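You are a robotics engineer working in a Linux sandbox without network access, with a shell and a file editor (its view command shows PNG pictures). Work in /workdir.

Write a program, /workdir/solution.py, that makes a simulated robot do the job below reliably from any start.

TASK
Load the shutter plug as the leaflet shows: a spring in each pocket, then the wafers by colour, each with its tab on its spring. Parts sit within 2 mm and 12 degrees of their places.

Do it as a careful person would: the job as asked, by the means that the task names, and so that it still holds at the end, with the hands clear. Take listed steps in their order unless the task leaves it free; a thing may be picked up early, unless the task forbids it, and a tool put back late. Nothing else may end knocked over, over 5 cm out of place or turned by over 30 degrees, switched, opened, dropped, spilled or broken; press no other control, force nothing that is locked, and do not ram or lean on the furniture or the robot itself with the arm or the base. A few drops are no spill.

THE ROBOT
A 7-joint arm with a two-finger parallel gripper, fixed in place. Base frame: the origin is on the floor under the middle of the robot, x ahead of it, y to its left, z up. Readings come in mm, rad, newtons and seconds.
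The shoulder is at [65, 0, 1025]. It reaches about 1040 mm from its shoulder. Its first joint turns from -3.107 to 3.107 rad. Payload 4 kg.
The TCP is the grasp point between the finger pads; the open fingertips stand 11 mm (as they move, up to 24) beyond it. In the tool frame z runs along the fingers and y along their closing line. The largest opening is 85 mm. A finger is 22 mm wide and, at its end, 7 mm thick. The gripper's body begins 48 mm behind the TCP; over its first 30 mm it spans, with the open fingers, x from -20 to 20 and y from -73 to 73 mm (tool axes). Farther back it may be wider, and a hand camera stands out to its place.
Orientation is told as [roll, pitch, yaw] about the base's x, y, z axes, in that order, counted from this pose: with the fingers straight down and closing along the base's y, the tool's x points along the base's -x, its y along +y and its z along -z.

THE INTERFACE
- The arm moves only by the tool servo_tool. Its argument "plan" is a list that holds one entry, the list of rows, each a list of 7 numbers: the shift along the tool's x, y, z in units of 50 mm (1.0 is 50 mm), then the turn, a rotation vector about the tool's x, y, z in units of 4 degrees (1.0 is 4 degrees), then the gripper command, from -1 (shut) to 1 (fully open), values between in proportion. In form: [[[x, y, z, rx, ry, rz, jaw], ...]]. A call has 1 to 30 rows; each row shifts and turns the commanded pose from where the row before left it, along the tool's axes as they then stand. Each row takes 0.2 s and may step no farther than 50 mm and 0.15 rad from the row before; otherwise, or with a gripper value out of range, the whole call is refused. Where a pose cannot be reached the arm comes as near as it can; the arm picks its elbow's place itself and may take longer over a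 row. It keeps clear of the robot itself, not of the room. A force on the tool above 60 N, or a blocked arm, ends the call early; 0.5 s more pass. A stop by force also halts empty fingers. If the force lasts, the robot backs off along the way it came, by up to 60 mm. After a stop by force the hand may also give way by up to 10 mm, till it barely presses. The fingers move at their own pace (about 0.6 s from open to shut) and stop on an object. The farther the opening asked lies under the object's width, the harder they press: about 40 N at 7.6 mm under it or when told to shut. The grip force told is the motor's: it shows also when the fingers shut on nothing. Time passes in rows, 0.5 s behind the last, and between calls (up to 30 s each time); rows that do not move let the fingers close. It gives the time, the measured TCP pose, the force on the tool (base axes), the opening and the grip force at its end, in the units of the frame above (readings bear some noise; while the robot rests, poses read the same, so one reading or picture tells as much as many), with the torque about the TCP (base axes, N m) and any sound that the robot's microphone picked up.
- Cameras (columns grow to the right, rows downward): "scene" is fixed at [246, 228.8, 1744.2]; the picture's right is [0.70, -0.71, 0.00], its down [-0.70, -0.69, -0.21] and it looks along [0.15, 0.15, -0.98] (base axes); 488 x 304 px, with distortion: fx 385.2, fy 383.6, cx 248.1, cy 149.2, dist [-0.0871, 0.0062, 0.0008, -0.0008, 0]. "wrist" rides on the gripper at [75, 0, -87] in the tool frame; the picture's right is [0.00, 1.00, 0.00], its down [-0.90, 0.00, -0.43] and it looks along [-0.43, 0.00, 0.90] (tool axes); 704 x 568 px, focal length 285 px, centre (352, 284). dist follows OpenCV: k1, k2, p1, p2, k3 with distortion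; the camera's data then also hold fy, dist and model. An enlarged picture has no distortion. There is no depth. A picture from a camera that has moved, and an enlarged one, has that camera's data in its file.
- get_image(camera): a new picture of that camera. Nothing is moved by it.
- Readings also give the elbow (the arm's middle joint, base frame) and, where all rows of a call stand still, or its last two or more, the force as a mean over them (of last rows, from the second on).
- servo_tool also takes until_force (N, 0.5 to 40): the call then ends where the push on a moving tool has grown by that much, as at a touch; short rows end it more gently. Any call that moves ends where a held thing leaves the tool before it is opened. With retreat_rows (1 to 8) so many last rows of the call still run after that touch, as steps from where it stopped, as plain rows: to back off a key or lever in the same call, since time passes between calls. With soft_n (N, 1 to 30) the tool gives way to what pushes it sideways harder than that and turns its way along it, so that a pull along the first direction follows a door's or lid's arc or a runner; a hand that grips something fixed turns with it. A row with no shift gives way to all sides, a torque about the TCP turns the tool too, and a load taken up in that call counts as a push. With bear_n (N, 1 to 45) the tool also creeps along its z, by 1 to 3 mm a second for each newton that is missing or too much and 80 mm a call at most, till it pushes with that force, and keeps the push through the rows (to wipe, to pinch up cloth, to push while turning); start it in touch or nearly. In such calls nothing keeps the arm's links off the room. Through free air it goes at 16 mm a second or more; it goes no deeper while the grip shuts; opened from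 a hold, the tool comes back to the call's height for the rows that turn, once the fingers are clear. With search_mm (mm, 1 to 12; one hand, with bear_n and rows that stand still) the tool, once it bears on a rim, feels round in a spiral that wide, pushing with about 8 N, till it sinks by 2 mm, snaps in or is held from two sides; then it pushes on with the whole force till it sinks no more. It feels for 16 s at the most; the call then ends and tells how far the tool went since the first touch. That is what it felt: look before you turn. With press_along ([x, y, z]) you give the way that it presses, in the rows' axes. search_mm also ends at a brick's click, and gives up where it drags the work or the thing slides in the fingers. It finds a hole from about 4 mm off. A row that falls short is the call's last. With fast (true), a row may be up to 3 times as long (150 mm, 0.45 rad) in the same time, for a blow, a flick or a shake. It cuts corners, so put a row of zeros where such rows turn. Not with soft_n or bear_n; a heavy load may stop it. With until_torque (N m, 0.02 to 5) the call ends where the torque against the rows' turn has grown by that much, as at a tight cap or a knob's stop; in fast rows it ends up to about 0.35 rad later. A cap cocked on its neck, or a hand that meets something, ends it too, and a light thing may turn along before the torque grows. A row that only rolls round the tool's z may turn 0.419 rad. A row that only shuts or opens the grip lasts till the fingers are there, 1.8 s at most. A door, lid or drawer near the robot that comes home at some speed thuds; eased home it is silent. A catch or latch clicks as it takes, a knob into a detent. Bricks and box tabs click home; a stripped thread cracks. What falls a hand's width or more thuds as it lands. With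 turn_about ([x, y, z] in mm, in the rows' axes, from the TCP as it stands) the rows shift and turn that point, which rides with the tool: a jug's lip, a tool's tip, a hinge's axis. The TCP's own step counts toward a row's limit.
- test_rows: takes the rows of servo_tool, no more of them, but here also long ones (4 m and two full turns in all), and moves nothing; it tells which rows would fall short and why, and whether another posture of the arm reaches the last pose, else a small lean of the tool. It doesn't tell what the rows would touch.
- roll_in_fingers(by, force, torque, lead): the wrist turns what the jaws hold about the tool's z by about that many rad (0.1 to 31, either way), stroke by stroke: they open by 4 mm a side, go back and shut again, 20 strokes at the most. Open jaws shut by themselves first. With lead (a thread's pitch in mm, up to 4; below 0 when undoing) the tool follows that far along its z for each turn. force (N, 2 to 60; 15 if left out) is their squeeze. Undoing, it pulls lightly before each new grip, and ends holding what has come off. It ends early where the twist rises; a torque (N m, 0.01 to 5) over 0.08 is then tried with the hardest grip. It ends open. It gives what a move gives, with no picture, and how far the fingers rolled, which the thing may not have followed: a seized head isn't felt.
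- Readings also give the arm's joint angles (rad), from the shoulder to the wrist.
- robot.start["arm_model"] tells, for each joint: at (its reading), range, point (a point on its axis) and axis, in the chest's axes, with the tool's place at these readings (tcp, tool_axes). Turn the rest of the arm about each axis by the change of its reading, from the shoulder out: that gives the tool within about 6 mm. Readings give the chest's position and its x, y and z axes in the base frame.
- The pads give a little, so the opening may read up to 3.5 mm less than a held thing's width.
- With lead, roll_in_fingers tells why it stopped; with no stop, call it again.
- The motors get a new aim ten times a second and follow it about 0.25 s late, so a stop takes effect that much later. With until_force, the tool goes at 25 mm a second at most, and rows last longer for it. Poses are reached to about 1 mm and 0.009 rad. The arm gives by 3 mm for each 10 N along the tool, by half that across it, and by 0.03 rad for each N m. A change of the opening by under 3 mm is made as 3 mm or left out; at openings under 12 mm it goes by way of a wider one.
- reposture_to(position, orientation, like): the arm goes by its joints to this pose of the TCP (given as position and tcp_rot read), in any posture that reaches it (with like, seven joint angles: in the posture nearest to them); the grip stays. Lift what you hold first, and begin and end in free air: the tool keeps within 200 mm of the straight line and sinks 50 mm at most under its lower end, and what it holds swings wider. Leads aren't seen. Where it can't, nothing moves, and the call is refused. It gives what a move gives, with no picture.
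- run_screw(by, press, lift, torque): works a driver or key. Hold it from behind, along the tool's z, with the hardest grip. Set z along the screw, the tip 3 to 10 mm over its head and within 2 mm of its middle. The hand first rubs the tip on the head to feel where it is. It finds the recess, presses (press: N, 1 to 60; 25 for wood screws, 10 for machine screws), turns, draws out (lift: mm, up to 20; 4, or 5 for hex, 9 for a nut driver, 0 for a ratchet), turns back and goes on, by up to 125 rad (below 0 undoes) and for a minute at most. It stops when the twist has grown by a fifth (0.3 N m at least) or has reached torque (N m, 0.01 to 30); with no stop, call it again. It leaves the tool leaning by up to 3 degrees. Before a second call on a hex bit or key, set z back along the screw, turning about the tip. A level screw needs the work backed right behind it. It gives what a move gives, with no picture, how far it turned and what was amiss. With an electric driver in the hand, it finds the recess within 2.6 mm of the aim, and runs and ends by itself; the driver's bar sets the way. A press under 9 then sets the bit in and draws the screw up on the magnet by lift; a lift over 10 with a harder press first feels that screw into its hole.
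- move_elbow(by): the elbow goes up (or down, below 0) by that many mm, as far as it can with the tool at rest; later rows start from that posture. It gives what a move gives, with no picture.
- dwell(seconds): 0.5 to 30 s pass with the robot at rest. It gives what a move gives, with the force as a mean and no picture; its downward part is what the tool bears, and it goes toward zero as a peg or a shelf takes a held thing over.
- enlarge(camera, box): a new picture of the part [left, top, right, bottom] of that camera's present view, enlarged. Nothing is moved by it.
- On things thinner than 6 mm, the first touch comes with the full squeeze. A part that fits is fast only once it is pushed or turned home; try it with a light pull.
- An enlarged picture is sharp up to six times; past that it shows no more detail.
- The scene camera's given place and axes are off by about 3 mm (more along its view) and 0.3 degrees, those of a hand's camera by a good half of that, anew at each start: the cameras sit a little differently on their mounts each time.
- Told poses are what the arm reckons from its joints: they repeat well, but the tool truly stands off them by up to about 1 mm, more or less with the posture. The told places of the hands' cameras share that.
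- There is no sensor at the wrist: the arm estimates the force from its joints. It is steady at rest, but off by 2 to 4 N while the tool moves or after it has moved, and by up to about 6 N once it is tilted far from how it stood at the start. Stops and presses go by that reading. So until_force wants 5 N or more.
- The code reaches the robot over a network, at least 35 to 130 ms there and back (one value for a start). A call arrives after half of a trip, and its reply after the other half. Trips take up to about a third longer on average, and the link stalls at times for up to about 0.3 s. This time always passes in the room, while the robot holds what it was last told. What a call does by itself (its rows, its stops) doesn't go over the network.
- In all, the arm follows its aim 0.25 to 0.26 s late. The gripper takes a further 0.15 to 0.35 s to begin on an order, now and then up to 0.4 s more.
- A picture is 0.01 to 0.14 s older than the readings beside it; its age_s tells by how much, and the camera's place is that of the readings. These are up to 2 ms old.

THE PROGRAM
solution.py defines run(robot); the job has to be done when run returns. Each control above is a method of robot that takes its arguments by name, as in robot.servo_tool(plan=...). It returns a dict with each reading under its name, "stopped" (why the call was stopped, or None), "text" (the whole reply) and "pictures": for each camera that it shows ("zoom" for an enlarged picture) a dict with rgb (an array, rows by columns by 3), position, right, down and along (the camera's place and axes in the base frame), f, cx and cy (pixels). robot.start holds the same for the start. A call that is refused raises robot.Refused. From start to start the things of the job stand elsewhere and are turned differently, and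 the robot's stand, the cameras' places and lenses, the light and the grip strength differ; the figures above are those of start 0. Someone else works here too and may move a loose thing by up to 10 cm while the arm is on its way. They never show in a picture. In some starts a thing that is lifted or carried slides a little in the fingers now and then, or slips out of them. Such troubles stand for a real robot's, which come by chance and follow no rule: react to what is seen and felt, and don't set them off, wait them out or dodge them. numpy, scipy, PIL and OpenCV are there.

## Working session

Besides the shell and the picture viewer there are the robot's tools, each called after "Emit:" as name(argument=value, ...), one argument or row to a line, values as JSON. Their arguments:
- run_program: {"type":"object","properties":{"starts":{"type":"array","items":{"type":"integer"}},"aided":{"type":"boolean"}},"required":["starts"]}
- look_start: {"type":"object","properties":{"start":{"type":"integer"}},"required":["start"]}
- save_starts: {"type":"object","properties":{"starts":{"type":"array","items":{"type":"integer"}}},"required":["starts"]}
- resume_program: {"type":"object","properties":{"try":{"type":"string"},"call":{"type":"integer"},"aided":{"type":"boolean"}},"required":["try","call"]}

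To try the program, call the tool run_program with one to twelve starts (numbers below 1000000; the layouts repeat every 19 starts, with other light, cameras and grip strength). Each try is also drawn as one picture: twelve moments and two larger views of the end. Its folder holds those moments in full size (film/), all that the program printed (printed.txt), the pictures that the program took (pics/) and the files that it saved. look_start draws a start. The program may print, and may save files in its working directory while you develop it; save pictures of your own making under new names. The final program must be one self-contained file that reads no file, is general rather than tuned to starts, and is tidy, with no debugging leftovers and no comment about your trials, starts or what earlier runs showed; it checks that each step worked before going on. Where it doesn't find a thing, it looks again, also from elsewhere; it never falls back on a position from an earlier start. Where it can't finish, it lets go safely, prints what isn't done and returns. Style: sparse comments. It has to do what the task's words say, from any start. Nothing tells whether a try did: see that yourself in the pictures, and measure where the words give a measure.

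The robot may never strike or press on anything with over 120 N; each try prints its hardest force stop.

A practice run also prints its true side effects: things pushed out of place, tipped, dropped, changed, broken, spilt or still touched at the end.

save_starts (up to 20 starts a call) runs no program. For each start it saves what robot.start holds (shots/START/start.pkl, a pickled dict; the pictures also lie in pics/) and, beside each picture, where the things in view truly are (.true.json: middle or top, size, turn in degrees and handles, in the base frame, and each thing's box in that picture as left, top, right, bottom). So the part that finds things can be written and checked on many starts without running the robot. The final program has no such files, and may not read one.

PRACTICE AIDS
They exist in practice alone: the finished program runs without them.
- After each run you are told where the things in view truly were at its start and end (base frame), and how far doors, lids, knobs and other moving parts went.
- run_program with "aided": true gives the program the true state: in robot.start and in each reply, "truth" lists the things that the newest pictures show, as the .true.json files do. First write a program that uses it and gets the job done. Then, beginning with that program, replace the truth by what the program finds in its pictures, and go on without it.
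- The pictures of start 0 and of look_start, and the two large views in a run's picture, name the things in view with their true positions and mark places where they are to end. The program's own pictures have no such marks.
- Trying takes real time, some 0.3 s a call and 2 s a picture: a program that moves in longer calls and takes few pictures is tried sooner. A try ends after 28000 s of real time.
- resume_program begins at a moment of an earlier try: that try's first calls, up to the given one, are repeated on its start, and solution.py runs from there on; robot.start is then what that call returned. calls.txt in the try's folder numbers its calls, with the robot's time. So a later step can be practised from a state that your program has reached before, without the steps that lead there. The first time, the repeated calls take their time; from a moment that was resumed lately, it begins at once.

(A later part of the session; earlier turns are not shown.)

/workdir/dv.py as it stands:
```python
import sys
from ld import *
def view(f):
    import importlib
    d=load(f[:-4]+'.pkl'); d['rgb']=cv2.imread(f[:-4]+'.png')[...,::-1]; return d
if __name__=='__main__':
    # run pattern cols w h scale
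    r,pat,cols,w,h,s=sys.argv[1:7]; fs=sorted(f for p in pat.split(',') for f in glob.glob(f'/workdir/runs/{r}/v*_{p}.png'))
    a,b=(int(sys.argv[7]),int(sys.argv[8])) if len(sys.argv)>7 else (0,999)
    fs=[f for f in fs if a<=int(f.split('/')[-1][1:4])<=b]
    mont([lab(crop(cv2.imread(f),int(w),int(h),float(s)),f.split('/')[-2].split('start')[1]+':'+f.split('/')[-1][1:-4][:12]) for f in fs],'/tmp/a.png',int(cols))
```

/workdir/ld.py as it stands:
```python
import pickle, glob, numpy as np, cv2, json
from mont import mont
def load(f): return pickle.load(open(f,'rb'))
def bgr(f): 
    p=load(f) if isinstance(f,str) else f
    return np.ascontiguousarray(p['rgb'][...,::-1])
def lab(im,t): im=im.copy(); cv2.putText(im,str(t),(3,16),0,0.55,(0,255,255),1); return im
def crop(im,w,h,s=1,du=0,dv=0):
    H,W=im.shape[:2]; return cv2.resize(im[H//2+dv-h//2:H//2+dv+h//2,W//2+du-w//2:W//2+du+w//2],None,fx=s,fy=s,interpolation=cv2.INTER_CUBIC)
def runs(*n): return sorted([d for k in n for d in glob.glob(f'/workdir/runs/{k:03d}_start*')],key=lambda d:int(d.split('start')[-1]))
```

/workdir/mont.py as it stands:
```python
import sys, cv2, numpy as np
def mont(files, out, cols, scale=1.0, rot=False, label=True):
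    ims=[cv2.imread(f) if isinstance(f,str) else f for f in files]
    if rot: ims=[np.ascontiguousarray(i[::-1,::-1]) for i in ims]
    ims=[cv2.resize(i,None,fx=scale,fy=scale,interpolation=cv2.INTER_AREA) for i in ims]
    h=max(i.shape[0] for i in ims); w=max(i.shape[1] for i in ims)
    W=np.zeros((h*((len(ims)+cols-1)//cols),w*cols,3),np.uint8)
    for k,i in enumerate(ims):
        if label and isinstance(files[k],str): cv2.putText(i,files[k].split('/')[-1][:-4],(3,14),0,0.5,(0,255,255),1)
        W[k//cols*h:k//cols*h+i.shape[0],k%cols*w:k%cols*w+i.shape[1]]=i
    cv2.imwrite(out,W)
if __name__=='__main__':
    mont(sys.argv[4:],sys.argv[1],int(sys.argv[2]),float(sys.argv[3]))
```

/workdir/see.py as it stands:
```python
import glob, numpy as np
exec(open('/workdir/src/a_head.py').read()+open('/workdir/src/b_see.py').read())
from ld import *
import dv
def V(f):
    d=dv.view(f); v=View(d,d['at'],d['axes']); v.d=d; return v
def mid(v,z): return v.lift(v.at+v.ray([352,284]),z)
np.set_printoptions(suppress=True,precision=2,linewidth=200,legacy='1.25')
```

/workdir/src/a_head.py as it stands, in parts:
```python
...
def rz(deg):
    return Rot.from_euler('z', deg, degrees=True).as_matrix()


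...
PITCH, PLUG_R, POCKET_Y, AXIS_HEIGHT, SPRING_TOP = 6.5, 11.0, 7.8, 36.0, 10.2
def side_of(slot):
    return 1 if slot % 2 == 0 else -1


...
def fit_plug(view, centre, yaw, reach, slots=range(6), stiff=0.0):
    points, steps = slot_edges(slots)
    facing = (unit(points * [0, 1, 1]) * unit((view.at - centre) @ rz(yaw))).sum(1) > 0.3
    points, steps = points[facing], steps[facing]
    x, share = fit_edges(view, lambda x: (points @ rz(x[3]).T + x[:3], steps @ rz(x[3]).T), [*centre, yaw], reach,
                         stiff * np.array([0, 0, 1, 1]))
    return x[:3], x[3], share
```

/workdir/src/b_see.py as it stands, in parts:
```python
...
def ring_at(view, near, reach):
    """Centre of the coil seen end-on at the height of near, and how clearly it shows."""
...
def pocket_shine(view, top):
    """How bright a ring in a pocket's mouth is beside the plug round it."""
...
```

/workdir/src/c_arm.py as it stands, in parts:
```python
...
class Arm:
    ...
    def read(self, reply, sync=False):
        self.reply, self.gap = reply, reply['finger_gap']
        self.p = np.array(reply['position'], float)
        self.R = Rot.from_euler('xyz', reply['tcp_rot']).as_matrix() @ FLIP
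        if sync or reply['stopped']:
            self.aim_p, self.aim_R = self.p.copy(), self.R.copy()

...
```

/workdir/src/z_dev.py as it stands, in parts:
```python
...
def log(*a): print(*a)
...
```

```bash
cd /workdir && for s in 14 16; do echo == $s; grep -vE "^(lower|drawn|slot|release|follow|touch|fit|plug)" runs/026_start$s/log.txt | cut -c1-120 | head -62; done; ls runs; grep -E -B8 -A3 "left the tool" runs/020_start10/log.txt | cut -c1-150 | head -70
```

```text
== 14
mount [ 75.93   0.29 -87.26] 0.9941176470588236
      [v001_find_plug t=7.4]
      [v002_find_plug t=7.4]
      [v003_over t=9.4]
      [v004_plug t=15.2]
      [v005_plug t=16.5]
      [v006_check t=18.4]
pockets 1.0 [-0.57 -0.78 -0.64 -0.76 -0.65 -0.89] [ 0.03 -0.03  0.02  0.05  0.06 -0.19]
      [v007_tile t=22.5]
spot 0.25 [-110.12  -54.86  -28.  ]
spot 0.23 [-87.44 -39.77 -28.  ]
spot 0.22 [-179.68   15.59  -28.  ]
spot 0.19 [-155.24   69.65  -28.  ]
spot 0.05 [-215.15  -61.54  -28.  ]
      [v008_sight t=25.0]
ring [343.77 393.26 749.53] 0.88 coil [343.3  396.53 741.33] 99 0.04
grip 4 249.17489391022053 0.0
held [ 7.54 -0.   30.17] 4.0
      [v009_held t=42.4]
      [v010_check t=61.7]
pockets 0.9754098360655737 [ 0.26 -0.75 -0.62 -0.77 -0.63 -0.8 ] [ 0.46 -0.04  0.02  0.07  0.07 -0.1 ]
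      [v011_sight t=66.1]
ring [369.7  388.14 749.53] 0.83 coil [367.33 385.85 741.33] 45 0.039
grip 4 -44.82510608977948 0.0
held [ 8.08 -0.   29.85] 4.0
      [v012_held t=89.0]
      [v013_check t=107.2]
pockets 0.953551912568306 [ 0.3  -0.77  0.29 -0.79 -0.61 -0.84] [ 0.56 -0.03  0.58  0.05  0.07 -0.08]
      [v014_sight t=111.5]
ring [343.54 490.82 749.53] 0.81 coil [346.78 490.88 741.33] 0 0.039
grip 4 -44.82510608977948 0.0
held [ 7.76  0.   30.87] 4.0
      [v015_held t=135.1]
      [v016_check t=153.2]
pockets 0.953551912568306 [ 0.25 -0.78  0.29 -0.78  0.27 -0.84] [ 0.24 -0.01  0.66  0.06  0.61 -0.08]
      [v017_sight t=157.6]
ring [397.38 512.18 749.53] 0.81 coil [397.27 509.   741.33] 90 0.038
grip 4 -44.82510608977948 0.0
held [ 7.37 -0.   30.8 ] 4.0
      [v018_held t=175.7]
      [v019_check t=194.0]
pockets 0.9562841530054644 [ 0.25  0.14  0.3  -0.82  0.32 -0.83] [ 0.47  0.33  0.47  0.06  0.71 -0.15]
      [v020_sight t=198.4]
ring [262.89 472.16 749.53] -0.0 coil [260.35 467.18 741.33] 66 0.106
      [v021_tile t=200.9]
spot 0.22 [-265.95  -57.57  -28.  ]
spot 0.14 [-223.23  -54.2   -28.  ]
spot 0.08 [-219.29  -63.31  -28.  ]
      [v022_sight t=203.2]
ring [231.4  501.31 749.53] 0.85 coil [229.59 498.66 741.33] 57 0.037
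grip 4 -44.82510608977948 0.0
held [ 7.85 -0.   30.75] 4.0
      [v023_held t=224.3]
      [v024_check t=238.5]
pockets 0.9508196721311475 [ 0.22  0.09  0.35  0.33  0.27 -0.81] [ 0.28  0.27  0.48  0.85  0.75 -0.11]
      [v025_over t=243.3]
free [-60. -95. -36.] 135.17489391022053
      [v026_sight t=246.6]
ring [260.43 470.46 749.53] -0.03 coil [260.2  467.03 741.33] 66 0.106
flat grip 4 180 5.800000000000001 19.0
      [v027_flat t=264.8]
flat held 0.0 [0.37 1.2  2.71]
== 16
mount [ 74.07   0.22 -85.9 ] 1.0
      [v001_find_plug t=7.7]
      [v002_find_plug t=7.7]
      [v003_over t=10.1]
      [v004_plug t=16.1]
      [v005_plug t=17.5]
      [v006_check t=19.5]
pockets 0.9972677595628415 [-0.58 -0.79 -0.64 -0.88 -0.64 -0.94] [-0.04 -0.06  0.02  0.03  0.06 -0.16]
      [v007_tile t=23.8]
spot 0.3 [-99.28  33.84 -28.  ]
spot 0.26 [-138.95   25.44  -28.  ]
spot 0.2 [-70.35  24.04 -28.  ]
spot 0.07 [  4.79 -14.69 -28.  ]
      [v008_sight t=26.1]
ring [413.37 518.03 750.37] 0.71 coil [413.28 514.85 742.17] 90 0.037
grip 4 -45.00388746148276 0.0
held [ 8.1   0.   30.83] 4.0
      [v009_held t=44.3]
      [v010_check t=60.3]
pockets 1.0 [ 0.01 -0.8  -0.66 -0.85 -0.59 -0.85] [ 0.32 -0.02  0.01  0.06  0.05 -0.14]
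      [v011_sight t=64.8]
ring [379.94 539.9  750.37] 0.65 coil [379.89 536.66 742.17] 90 0.035
grip 4 -45.00388746148276 0.0
held [ 7.32 -0.   31.23] 4.0
      [v012_held t=86.0]
      [v013_check t=104.8]
pockets 0.9972677595628415 [ 0.06 -0.77  0.04 -0.86 -0.59 -0.86] [ 0.47  0.02  0.52  0.02  0.08 -0.16]
      [v014_sight t=109.3]
ring [427.14 492.   750.37] -0.04 coil [425.61 492.11 742.17] 135 0.117
      [v015_tile t=112.3]
spot 0.32 [-257.13   19.6   -28.  ]
spot 0.24 [-252.23  -18.44  -28.  ]
      [v016_sight t=114.6]
ring [291.36 619.7  750.37] 0.78 coil [290.67 616.52 742.17] 78 0.038
grip 4 -45.00388746148276 0.0
held [ 7.81  0.   29.83] 4.0
      [v017_held t=139.2]
      [v018_check t=157.9]
pockets 0.9918032786885246 [-0.01 -0.78  0.06 -0.82  0.06 -0.86] [ 0.06  0.02  0.54  0.04  0.54 -0.15]
      [v019_sight t=162.3]
ring [267.93 589.34 750.37] 0.89 coil [271.29 589.91 742.17] 9 0.037
grip 4 -45.00388746148276 0.0
held [ 7.3  -0.   29.65] 4.0
      [v020_held t=183.8]
      [v021_check t=202.7]
pockets 0.9918032786885246 [ 0.04  0.06  0.03 -0.82  0.12 -0.83] [ 0.04  0.7   0.51  0.01  0.45 -0.1 ]
      [v022_tile t=207.0]
      [v023_tile t=209.1]
spot 0.34 [ -62.54 -120.71  -28.  ]
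      [v024_sight t=211.4]
ring [330.43 383.67 750.37] 0.98 coil [328.06 381.49 742.17] 45 0.045
grip 1.0099277801092454 47.99611253851724 0.0
held [ 7.74 -0.   31.02] 4.0
      [v025_held t=240.4]
      [v026_check t=259.3]
pockets 0.9890710382513661 [ 0.03  0.1   0.04 -0.02  0.08 -0.86] [ 0.28  0.66  0.5   0.66  0.38 -0.11]
      [v027_over t=264.2]
free [ 60. -95. -36.] -45.00388746148276
      [v028_sight t=267.0]
ring [423.93 495.63 750.37] -0.02 coil [425.61 492.11 742.17] 135 0.12
flat grip 4 180 0.0 19.0
      [v029_flat t=283.8]
001_start0
003_start1
004_start1
005_start0
005_start2
005_start20
005_start3
005_start4
005_start5
005_start6
005_start7
005_start8
005_start9
006_start2
007_start2
008_start2
009_start2
010_start0
011_start0
012_start2
013_start2
014_start1
015_start1
016_start10
016_start2
016_start8
017_start11
017_start12
017_start13
017_start14
017_start15
017_start16
017_start17
017_start18
018_start1
019_start10
020_start10
020_start8
021_start10
021_start8
022_start10
022_start12
023_start10
023_start12
023_start13
023_start8
024_start0
024_start10
024_start12
024_start2
024_start4
024_start7
025_start0
025_start7
026_start10
026_start11
026_start13
026_start14
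026_start16
026_start2
026_start5
026_start8
      [v042_wcheck t=340.3]
      [v043_wafer t=347.0]
wafer 0 (array([591.8 , 291.86, 774.95]), -42.05887825327884, 1, 'brass', {'score': 0.34367993474006653, 'share': 0.7083333333333334, 'top': array([13
      [v044_pre t=353.4]
lower 7 -0.4 [596.4 295.9 796.3] [-0.3, 0.6, -0.2]
lower 3 0.2 [596.4 295.9 793.9] [0.4, 1.2, -1.2]
held [ 6.08  0.   40.95] 2.0
      [v045_wlift t=360.4]
   STOP 366.4 stopped in row 26: the held thing left the tool; the commanded pose is now the measured one [485.7, 389.4, 871.1] 0.0
MISSED stopped in row 26: the held thing left the tool; the commanded pose is now the measured one [485.7 389.4 871.1] 0.0
      [v046_missed t=368.2]
      [v047_wafer t=374.5]
wafer 1 (array([612.83, 272.81, 774.95]), -42.290175446645854, 1, 'brass', {'score': 0.3354020118713379, 'share': 0.6666666666666666, 'top': array([14
--
lower 3 0.0 [483.8 391.  817.6] [-0.3, 1.5, 0.1]
      [v051_wcheck t=412.6]
      [v052_wafer t=415.2]
wafer 2 (array([634.01, 254.51, 774.95]), -42.68150783001377, 1, 'steel', {'score': 0.34787389636039734, 'share': 0.5833333333333334, 'top': array([13
      [v053_pre t=421.7]
lower 7 0.2 [630.3 249.9 797.1] [0.5, 0.9, 1.5]
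lower 3 0.3 [630.5 249.8 794.2] [0.5, 1.3, 0.7]
held [ 5.84 -0.   41.25] 2.0
   STOP 428.9 stopped in row 5: the held thing left the tool; the commanded pose is now the measured one [630.7, 250.2, 809.6] 0.0
MISSED stopped in row 5: the held thing left the tool; the commanded pose is now the measured one [630.7 250.2 809.6] 0.0
      [v054_missed t=430.7]
      [v055_wafer t=432.8]
wafer 3 (array([654.38, 235.32, 774.95]), -42.56062355436866, 1, 'steel', {'score': 0.3437404930591583, 'share': 0.5694444444444444, 'top': array([148
      [v056_pre t=439.2]
lower 7 -0.3 [650.5 230.4 796.2] [0.4, 1.1, 0.1]
lower 3 -0.3 [650.8 230.6 793.2] [0.0, -0.7, -0.9]
held [ 5.82 -0.   40.26] 2.0
   STOP 445.9 stopped in row 5: the held thing left the tool; the commanded pose is now the measured one [650.6, 230.7, 806.8] 0.0
MISSED stopped in row 5: the held thing left the tool; the commanded pose is now the measured one [650.6 230.7 806.8] 0.0
      [v057_missed t=447.8]
      [v058_wafer t=449.8]
wafer 5 (array([695.63, 197.68, 774.95]), -42.11905509331762, 1, 'copper', {'score': 0.3478274643421173, 'share': 0.6944444444444444, 'top': array([15
--
wafer 1 None
      [v073_wafer t=483.0]
wafer 2 (array([636.77, 256.6 , 774.97]), -42.46635099509654, 1, 'steel', {'score': 0.26690196990966797, 'share': 0.6111111111111112, 'top': array([10
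      [v074_pre t=494.7]
lower 7 0.3 [633.  252.3 796.9] [0.8, 2.9, -0.3]
lower 3 0.1 [632.8 252.4 793.7] [-0.6, 4.4, 1.8]
held [ 5.95 -0.   40.71] 2.0
      [v075_wlift t=501.7]
   STOP 504.2 stopped in row 8: the held thing left the tool; the commanded pose is now the measured one [487.8, 386.0, 839.4] 0.0
MISSED stopped in row 8: the held thing left the tool; the commanded pose is now the measured one [487.8 386.  839.4] 0.0
      [v076_missed t=506.1]
Not done: wafer 3 is not in its slot
real time 279.7623324394226
```

```bash
cd /workdir && python3 - <<'E'
import glob,cv2
from ld import *
fs=['runs/026_start14/v007_tile.png','runs/026_start16/v007_tile.png','runs/026_start14/v021_tile.png','runs/026_start16/v014_sight.png','runs/026_start16/v018_check.png','runs/026_start16/v021_check.png']
mont([lab(cv2.resize(cv2.imread(f),None,fx=.88,fy=.88),f[5:32]) for f in fs],'/tmp/a.png',3)
E
for r in runs/02[123]*; do echo $r; grep -cE "^held" $r/log.txt; grep -E "STOP|MISSED|slid" $r/log.txt | cut -c1-140 | head -5; done
```

```text
runs/021_start10
0
   STOP 110.8 stopped in row 12: the held thing left the tool; the commanded pose is now the measured one [596.9, 290.3, 871.3] 0.0
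MISSED stopped in row 12: the held thing left the tool; the commanded pose is now the measured one
   STOP 134.2 stopped in row 8: the held thing left the tool; the commanded pose is now the measured one [580.6, 302.0, 871.4] 0.0
MISSED stopped in row 8: the held thing left the tool; the commanded pose is now the measured one
runs/021_start8
0
   STOP 409.1 stopped in row 8: the held thing left the tool; the commanded pose is now the measured one [619.1, 307.9, 810.8] 0.0
MISSED stopped in row 8: the held thing left the tool; the commanded pose is now the measured one
runs/022_start10
0
runs/022_start12
0
runs/023_start10
0
   STOP 464.5 stopped in row 21: the held thing left the tool; the commanded pose is now the measured one [690.7, 187.2, 828.8] 0.0
MISSED fast 11.600000000000023 stopped in row 21: the held thing left the tool; the commanded pose is now the measured one
runs/023_start12
0
runs/023_start13
0
   STOP 401.5 stopped in row 3: the held thing left the tool; the commanded pose is now the measured one [573.0, 207.2, 828.1] 0.0
MISSED still 8.199999999999989 stopped in row 3: the held thing left the tool; the commanded pose is now the measured one
runs/023_start8
0
   STOP 88.1 stopped in row 4: the held thing left the tool; the commanded pose is now the measured one [453.6, 212.0, 830.6] 0.0
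MISSED fast 13.599999999999994 stopped in row 4: the held thing left the tool; the commanded pose is now the measured one
   STOP 313.8 stopped in row 20: the held thing left the tool; the commanded pose is now the measured one [544.8, 243.2, 829.4] 0.0
MISSED fast 4.600000000000023 stopped in row 20: the held thing left the tool; the commanded pose is now the measured one
```

View /tmp/a.png

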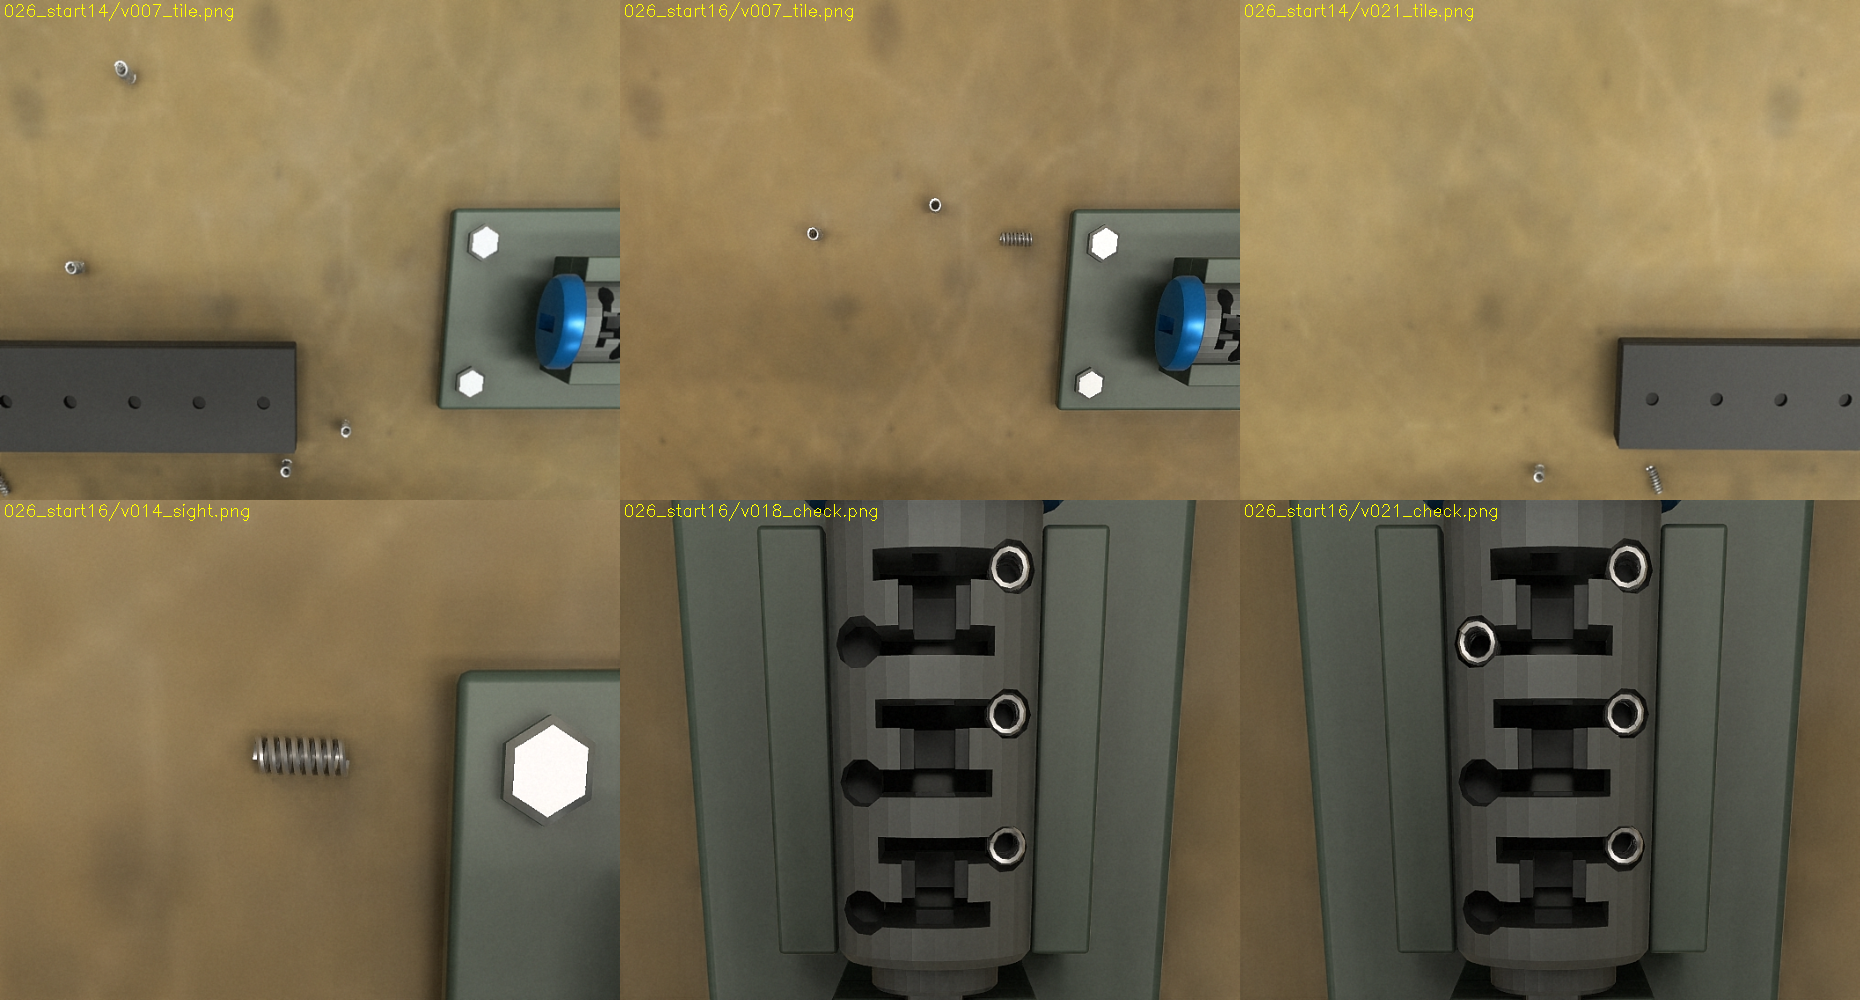

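```bash
cd /workdir && ls src; sed -n '/^def work/,/^Job.work/p' runs/023_start8/solution.py; for r in runs/02[23]*; do echo $r; grep -vE "^(lower|side|wafer|  +\[|fit|plug|mount|follow|rack)" $r/log.txt | cut -c1-110 | head -24; done
```

```text
a_head.py
b_see.py
c_arm.py
d_job.py
x_grip.py
x_lie.py
x_test.py
z_dev.py
def work(self):
    a = self.arm
    self.find_plug(); tag('fing0'); a.grip(0); a.look(a.at([11, 0, 10])); self.learn_bench(); self.measure_plug(self.yaw - 90); self.find_rack()
    for k in range(6):
        x, depth = 4, 9
        centre, yaw = self.rack
        top = centre + rz(yaw) @ [(k - 2.5) * RACK_PITCH, 0, 15]; a.jaw = jaw_for(14)
        found = wafer_from_above(self.look_down(top, CLOSE_LOOK, yaw - 90), top, yaw); log('wafer', k, found and found[3])
        if not found: continue
        top, yaw = found[:2]; offset = np.array([x, 0, TIP - depth])
        self.move(top + 18 * UP, offset, yaw - 90); a.align(offset, top + 14 * UP); a.shift(0, 0, 14)
        phase = 'lift'
        try:
            a.grip(0); t0 = a.reply['t']; log('gap', a.gap, a.reply['grasp_force'], t0)
            a.shift(0, 0, -40, 3); tag('w0'); a.look(a.at([5, 0, 28]))
            for phase in (['still', 'slow', 'fast'] * 2)[k % 3:k % 3 + 3]:
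                t0 = a.reply['t']
                for rep in range(3):
                    if phase == 'still': a.send([], 28)
                    if phase == 'slow': a.send([a.row((-4, 0, 0)) for _ in range(14)] + [a.row((4, 0, 0)) for _ in range(14)], 0)
                    if phase == 'fast': a.send([a.row((s * 45, 0, 0)) for _ in range(4) for s in (-1, -1, -1, 0, 1, 1, 1)], 0)
                    log(phase, a.gap)
                tag('w1'); a.look(a.at([5, 0, 28]))
            a.go(top + [0, 0, 25] + rz(yaw) @ [0, -45, 0] - a.R @ offset)
        except Missed as m:
            log('MISSED', phase, a.reply['t'] - t0, m)
        a.grip(14); a.go(a.p + 30 * UP)
Job.work = work
runs/022_start10
asked 0 gap 2.0 17.4
t: 38.4
position: [589.7, 289.1, 791.7]
tcp_rot: [0.002, 0.002, -2.32]
contact_force: [-1.8, 1.7, 0.6]
mean force: [-1.64, 1.74, 0.74]
wrist_torque: [-0.32, -0.3, -0.15]
finger_gap: 2.0
grasp_force: 17.4
joint angles: [0.71, 0.965, 0.44, 1.223, -0.419, 1.038, 0.595]
elbow: [327.0, 222.1, 1262.0]
joints allow a turn about the tool's z of: [4.014, -3.316]
chest position: [0.1, 0.1, 1024.8]
chest axes: [[1.0, 0.0, 0.0], [0.0, 1.0, 0.0], [0.0, 0.0, 1.0]]
[(2.0, 17.8), (2.0, 17.3), (2.0, 17.3), (2.0, 17.2), (2.0, 17.4), (2.0, 16.8), (2.0, 17.5), (2.0, 18.0), (2.0,
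asked 1.4 gap 2.0 17.7
[(2.0, 17.2), (2.0, 17.3), (2.0, 17.6), (2.0, 17.1), (2.0, 17.4), (2.0, 17.3), (2.0, 17.4), (2.0, 17.4), (2.0,
asked 1.8 gap 2.0 17.5
[(2.0, 17.6), (2.0, 17.2), (2.0, 17.2), (2.0, 17.2), (2.0, 17.2), (2.0, 17.1), (2.0, 17.3), (2.0, 17.1), (2.0,
asked 2.2 gap 2.0 16.8
[(2.0, 17.1), (2.0, 17.2), (2.0, 17.4), (2.0, 17.3), (2.0, 16.3), (2.0, 17.5), (2.0, 17.6), (2.0, 17.9), (2.0,
asked 0 gap 2.0 17.6
t: 222.5
position: [610.2, 268.2, 797.6]
runs/022_start12
asked 0 gap 1.9 32.1
t: 36.4
position: [543.7, 187.6, 789.6]
tcp_rot: [-0.002, 0.002, -2.061]
contact_force: [-0.4, 2.0, 0.6]
mean force: [-0.36, 1.9, 0.7]
wrist_torque: [-0.37, -0.05, 0.01]
finger_gap: 1.9
grasp_force: 32.1
joint angles: [0.572, 0.799, 0.344, 1.587, -0.342, 0.815, 0.993]
elbow: [317.8, 159.1, 1316.0]
joints allow a turn about the tool's z of: [4.712, -3.142]
chest position: [-0.2, 0.1, 1024.9]
chest axes: [[1.0, 0.0, 0.0], [0.0, 1.0, 0.0], [0.0, 0.0, 1.0]]
[(1.9, 32.0), (1.9, 31.9), (1.9, 32.3), (1.9, 31.6), (1.9, 32.2), (1.9, 32.2), (1.9, 32.0), (1.9, 31.9), (1.9,
asked 1.4 gap 1.9 32.2
[(1.9, 32.0), (1.9, 31.9), (1.9, 31.7), (1.9, 31.7), (1.9, 32.0), (1.9, 32.1), (1.9, 32.2), (1.9, 32.0), (1.9,
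asked 1.8 gap 1.9 31.5
[(1.9, 31.7), (1.9, 31.6), (1.9, 32.0), (1.9, 32.1), (1.9, 32.0), (1.9, 32.8), (1.9, 32.2), (1.9, 31.7), (1.9,
asked 2.2 gap 1.9 31.7
[(1.9, 31.9), (1.9, 31.7), (1.9, 32.1), (1.9, 32.3), (1.9, 31.5), (1.9, 32.0), (1.9, 32.4), (1.9, 31.8), (1.9,
asked 0 gap 1.9 32.1
t: 216.9
position: [566.7, 172.1, 795.2]
runs/023_start10
gap 2.0 17.4 39.6
still 2.0
still 2.0
still 2.0
slow 2.0
slow 2.0
slow 2.0
fast 2.0
fast 2.0
fast 2.0
gap 2.0 17.3 118.1
slow 2.0
slow 2.0
slow 2.0
fast 2.0
fast 2.0
fast 2.0
still 2.0
still 2.0
still 2.0
gap 2.0 17.2 196.3
fast 2.0
fast 2.0
fast 2.0
runs/023_start12
gap 1.9 32.2 32.9
still 1.9
still 1.9
still 1.9
slow 1.9
slow 1.9
slow 1.9
fast 1.9
fast 1.9
fast 1.9
gap 1.9 32.2 113.3
slow 1.9
slow 1.9
slow 1.9
fast 1.9
fast 1.9
fast 1.9
still 1.9
still 1.9
still 1.9
gap 1.9 32.1 195.1
fast 1.9
fast 1.9
fast 1.9
runs/023_start13
gap 1.9 22.3 32.5
still 1.9
still 1.9
still 1.9
slow 1.9
slow 1.9
slow 1.9
fast 1.9
fast 1.9
fast 1.9
gap 1.9 21.6 113.8
slow 1.9
slow 1.9
slow 1.9
fast 1.9
fast 1.9
fast 1.9
still 1.9
still 1.9
still 1.9
gap 1.9 22.5 195.5
fast 1.9
fast 1.9
fast 1.9
runs/023_start8
gap 2.0 29.3 33.6
still 2.0
still 2.0
still 2.0
slow 2.0
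slow 2.0
slow 2.0
fast 2.0
fast 2.0
   STOP 88.1 stopped in row 4: the held thing left the tool; the commanded pose is now the measured one [453.6
MISSED fast 13.599999999999994 stopped in row 4: the held thing left the tool; the commanded pose is now the m
gap 2.0 29.4 108.8
slow 2.0
slow 2.0
slow 2.0
fast 2.0
fast 2.0
fast 2.0
still 2.0
still 2.0
still 2.0
gap 2.0 29.8 186.2
fast 2.0
fast 2.0
```

```bash
cd /workdir && python3 - <<'E'
import glob,cv2
from ld import *
ims=[]
for s in (8,10,13):
    fs=sorted(glob.glob(f'runs/023_start{s}/v*_w[01].png'))
    row=[lab(crop(cv2.imread(f),100,420,.78),f.split('/')[-1][1:7]) for f in fs]
    row+= [row[0]*0]*(24-len(row)); ims+=row
mont(ims,'/tmp/a.png',24)
E
```

```text
(no output)
```

View /tmp/a.png

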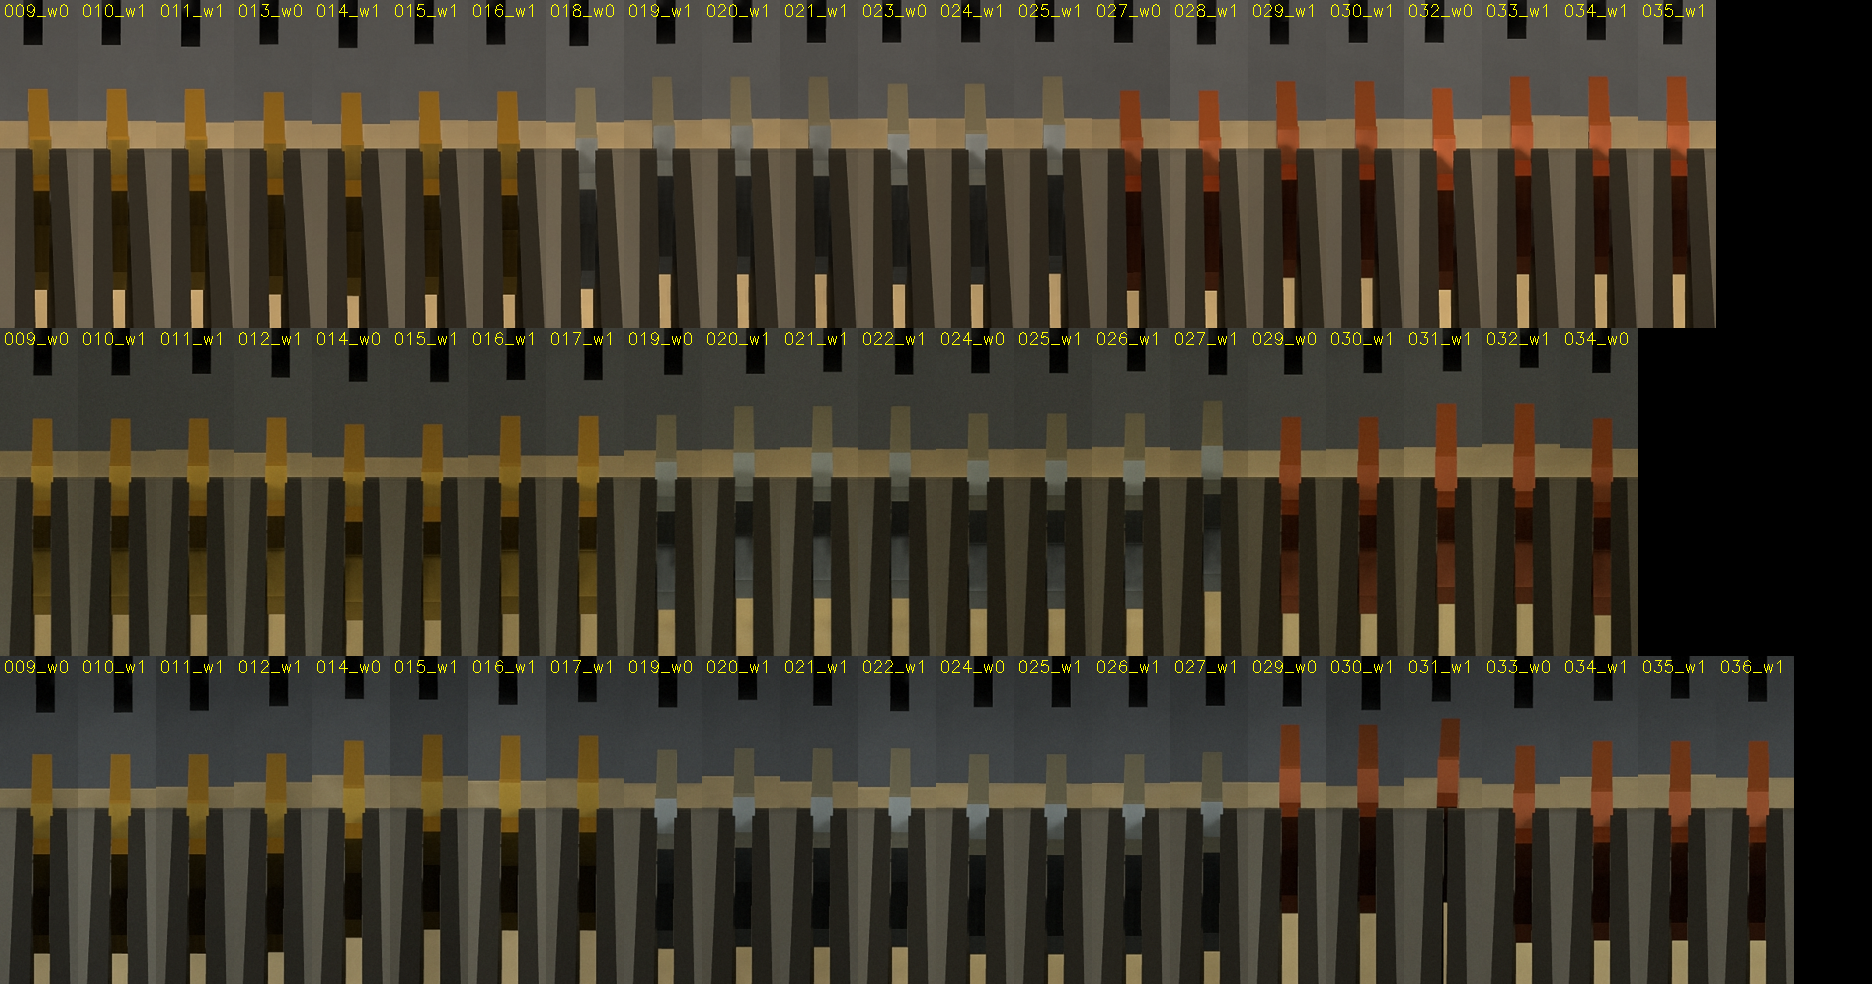

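```bash
cd /workdir && cat > /tmp/t2.py <<'E'
from see import *
import re
for d in sorted(glob.glob('runs/02[46]_start*')):
    L=open(d+'/log.txt').read()
    m=re.findall(r'fit \(array\(\[(.*?)\]\), (.*?),',L)[1]; plug0=np.array(eval(m[0])); yaw0=float(m[1])
    for f in sorted(glob.glob(d+'/v*_check.png'))[:9]:
        v=V(f); plug,yaw,share=fit_plug(v,plug0,yaw0,15,stiff=20.)
        out=''
        for slot in range(6):
            top=plug+rz(yaw)@[(slot-2.5)*PITCH,side_of(slot)*POCKET_Y,7.5]
            sh=pocket_shine(v,top); c,s=ring_at(v,top,3.0); o=(c-top)@rz(yaw)
            if sh>-0.3 or s>0.25: out+=f' | {slot}: {sh:.2f} {s:.2f} ({o[0]:.1f},{o[1]*side_of(slot):.1f})'
        if out.count('|')>=5 or '12' in d: print(f[5:-10],out)
E
python3 -c "exec(open('/tmp/t2.py').read())"; grep -E "^(release|blocked|MISSED|pockets|Not)" runs/024_start12/log.txt | cut -c1-140
```

```text
024_start0/v029  | 0: 0.34 0.58 (0.4,-0.1) | 1: 0.09 0.66 (0.2,-0.3) | 2: 0.14 0.57 (0.2,-0.2) | 3: 0.08 0.36 (0.3,0.3) | 4: 0.20 0.65 (-0.6,-0.1)
024_start0/v033  | 0: 0.38 0.64 (0.3,-0.1) | 1: 0.02 0.65 (0.2,-0.3) | 2: 0.08 0.64 (0.2,-0.2) | 3: 0.06 0.39 (0.3,0.3) | 4: 0.20 0.65 (-0.6,-0.1) | 5: 0.18 0.77 (-0.2,-0.2)
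024_start12/v006 
024_start12/v011  | 0: 0.46 0.72 (0.3,-0.1)
024_start12/v015  | 0: 0.41 0.69 (0.2,-0.2) | 2: 0.27 0.52 (0.3,-0.1)
024_start12/v020  | 0: 0.44 0.76 (0.2,-0.1) | 2: 0.31 0.66 (0.3,0.3) | 4: 0.20 0.36 (0.5,-2.0)
024_start12/v025  | 0: 0.40 0.81 (0.2,0.0) | 1: 0.32 0.62 (0.6,0.2) | 2: 0.33 0.75 (0.3,0.2) | 4: 0.22 0.37 (0.5,-2.1)
024_start12/v029  | 0: 0.39 0.72 (0.2,0.0) | 1: 0.33 0.59 (0.6,0.2) | 2: 0.30 0.65 (0.3,0.3) | 3: 0.41 0.66 (0.3,-0.2)
024_start12/v034  | 0: -0.15 0.97 (-0.3,-1.4) | 1: -1.06 0.81 (0.2,1.8) | 2: 0.38 0.78 (0.0,-1.0) | 3: -0.34 0.92 (0.1,1.4) | 4: 0.04 0.80 (0.3,-1.2)
024_start2/v030  | 0: 0.24 0.49 (0.4,-0.1) | 1: 0.12 0.67 (0.1,-0.5) | 2: 0.01 0.22 (-0.5,-0.2) | 3: 0.13 0.81 (0.1,-0.1) | 4: 0.09 0.47 (-0.5,0.2)
024_start2/v034  | 0: 0.22 0.50 (0.4,-0.1) | 1: 0.11 0.78 (0.1,-0.5) | 2: 0.03 0.20 (-0.5,-0.2) | 3: 0.11 0.78 (0.1,-0.1) | 4: 0.11 0.44 (-0.5,0.2)
024_start4/v030  | 0: 0.23 0.48 (0.4,-0.2) | 1: 0.28 0.82 (0.2,-0.1) | 2: 0.34 0.74 (0.1,-0.2) | 3: 0.29 0.64 (0.4,-0.2) | 4: 0.32 0.68 (0.1,-0.2)
024_start4/v034  | 0: 0.22 0.48 (0.4,-0.2) | 1: 0.31 0.78 (0.2,-0.1) | 2: 0.35 0.77 (0.1,-0.2) | 3: 0.33 0.63 (0.4,-0.2) | 4: 0.26 0.68 (0.0,-0.1) | 5: 0.23 0.34 (-0.3,0.0)
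024_start7/v030  | 0: 0.39 0.90 (0.4,-0.1) | 1: 0.25 0.79 (0.3,-0.2) | 2: 0.32 0.66 (0.1,-0.3) | 3: 0.32 0.71 (0.2,-0.2) | 4: 0.24 0.37 (0.5,0.1)
024_start7/v034  | 0: 0.40 0.85 (0.4,-0.1) | 1: 0.27 0.70 (0.3,-0.2) | 2: 0.32 0.70 (0.1,-0.3) | 3: 0.33 0.71 (0.2,-0.2) | 4: 0.21 0.58 (0.4,0.1) | 5: 0.35 0.74 (-0.3,-0.4)
026_start10/v030  | 0: 0.42 0.72 (-0.1,0.1) | 1: 0.30 0.56 (0.3,-0.1) | 2: 0.28 0.57 (-0.1,-0.3) | 3: 0.22 0.69 (-0.2,-0.3) | 4: 0.31 0.69 (-0.2,-0.4)
026_start10/v041  | 0: 0.39 0.68 (-0.1,0.1) | 1: 0.33 0.57 (0.3,-0.1) | 2: 0.25 0.56 (-0.1,-0.3) | 3: 0.30 0.64 (-0.2,-0.3) | 4: 0.31 0.64 (-0.2,-0.4)
026_start11/v031  | 0: 0.19 0.28 (0.2,-0.5) | 1: 0.25 0.54 (0.2,-0.4) | 2: 0.19 0.60 (0.1,-0.5) | 3: 0.24 0.65 (-0.1,-0.3) | 4: 0.19 0.40 (-0.3,-0.4)
026_start11/v038  | 0: 0.21 0.33 (0.3,-0.4) | 1: 0.30 0.48 (0.2,-0.4) | 2: 0.20 0.62 (0.1,-0.4) | 3: 0.21 0.67 (-0.1,-0.3) | 4: 0.23 0.42 (-0.3,-0.4)
026_start13/v025  | 0: 0.17 0.34 (0.3,-0.3) | 1: 0.15 0.55 (0.4,-0.3) | 2: 0.30 0.45 (0.2,-0.3) | 3: 0.24 0.51 (0.2,-0.2) | 4: 0.23 0.59 (-0.5,-0.1)
026_start13/v028  | 0: 0.27 0.36 (0.3,-0.3) | 1: 0.22 0.53 (0.4,-0.3) | 2: 0.25 0.50 (0.2,-0.3) | 3: 0.21 0.71 (0.2,-0.3) | 4: 0.26 0.56 (-0.5,-0.1) | 5: 0.41 0.73 (-0.1,0.5)
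026_start14/v024  | 0: 0.22 0.28 (-0.3,0.3) | 1: 0.09 0.27 (0.2,-0.5) | 2: 0.35 0.48 (-0.3,0.2) | 3: 0.34 0.85 (0.1,-0.2) | 4: 0.28 0.75 (-0.2,-0.3)
026_start14/v030  | 0: 0.23 0.29 (-0.3,0.3) | 1: 0.09 0.21 (0.2,-0.5) | 2: 0.32 0.56 (-0.3,0.2) | 3: 0.31 0.92 (0.1,-0.2) | 4: 0.23 0.80 (-0.2,-0.3)
026_start14/v043  | 0: 0.28 0.31 (-0.3,0.3) | 1: 0.11 0.54 (0.2,-0.4) | 2: 0.29 0.61 (-0.3,0.2) | 3: 0.31 0.88 (0.1,-0.2) | 4: 0.27 0.51 (-0.2,-0.2)
026_start16/v026  | 0: 0.03 0.28 (0.2,-0.4) | 1: 0.10 0.66 (0.1,-0.3) | 2: 0.04 0.50 (-0.1,-0.4) | 3: -0.02 0.66 (-0.2,-0.4) | 4: 0.08 0.38 (-0.5,-0.1)
026_start16/v037  | 0: 0.01 0.25 (0.2,-0.4) | 1: 0.10 0.66 (0.1,-0.3) | 2: 0.04 0.58 (-0.0,-0.3) | 3: 0.03 0.59 (-0.1,-0.5) | 4: 0.16 0.45 (-0.5,-0.1)
026_start16/v051  | 0: 0.02 0.37 (0.2,-0.4) | 1: 0.11 0.60 (0.1,-0.3) | 2: 0.05 0.49 (0.1,-0.4) | 3: 0.07 0.62 (-0.1,-0.5) | 4: 0.03 0.52 (-0.5,-0.1)
026_start16/v079  | 0: 0.08 0.22 (0.2,-0.4) | 1: 0.13 0.68 (0.1,-0.3) | 2: 0.10 0.58 (-0.0,-0.3) | 3: 0.06 0.61 (-0.1,-0.5) | 4: 0.09 0.37 (-0.5,-0.1)
026_start2/v025  | 0: 0.22 0.57 (0.2,-0.2) | 1: 0.16 0.59 (-0.2,-0.3) | 2: 0.09 0.42 (0.3,-0.3) | 3: 0.15 0.75 (-0.1,0.1) | 4: 0.13 0.33 (-0.2,-0.2)
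026_start2/v028  | 0: 0.19 0.47 (0.2,-0.2) | 1: 0.16 0.57 (-0.2,-0.3) | 2: -0.01 0.28 (0.3,-0.3) | 3: 0.16 0.79 (-0.1,0.1) | 4: 0.16 0.36 (-0.2,-0.2) | 5: 0.29 0.85 (-0.5,0.2)
026_start5/v038  | 0: 0.30 0.65 (0.2,-0.3) | 1: 0.31 0.54 (0.2,-0.3) | 2: 0.25 0.65 (0.4,-0.1) | 3: 0.30 0.26 (0.2,-0.1) | 4: 0.20 0.49 (0.2,0.3)
026_start5/v045  | 0: -0.48 0.62 (0.3,-1.4) | 1: 0.33 0.65 (0.2,0.7) | 2: -0.19 0.53 (0.5,-1.1) | 3: 0.29 0.26 (0.2,1.0) | 4: 0.17 0.43 (0.2,-0.7) | 5: 0.50 0.86 (-0.1,1.2)
026_start8/v036  | 0: 0.41 0.74 (0.1,-0.3) | 1: 0.25 0.81 (0.2,-0.4) | 2: 0.25 0.55 (-0.2,-0.3) | 3: 0.23 0.80 (-0.1,-0.3) | 4: 0.36 0.70 (-0.2,0.3)
026_start8/v044  | 0: 0.36 0.77 (0.1,-0.3) | 1: 0.27 0.65 (0.2,-0.4) | 2: 0.20 0.57 (-0.1,-0.3) | 3: 0.17 0.79 (-0.2,-0.3) | 4: 0.34 0.62 (-0.2,0.3) | 5: 0.37 0.72 (0.5,0.1)
pockets 0.9316939890710383 [-0.63 -0.81 -0.61 -0.8  -0.64 -0.86]
pockets 0.8961748633879781 [ 0.39 -0.74 -0.58 -0.8  -0.57 -0.81]
pockets 0.9180327868852459 [ 0.31 -0.75  0.24 -0.81 -0.55 -0.86]
pockets 0.8524590163934426 [ 0.36 -0.74  0.27 -0.78  0.18 -0.84]
pockets 0.8087431693989071 [ 0.36  0.24  0.27 -0.83  0.2  -0.87]
pockets 0.8579234972677595 [ 0.33  0.21  0.23  0.27 -0.6  -0.85]
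pockets 0.8469945355191257 [ 0.33  0.21  0.24  0.3   0.2  -0.83]
Not done: no more springs were found
```

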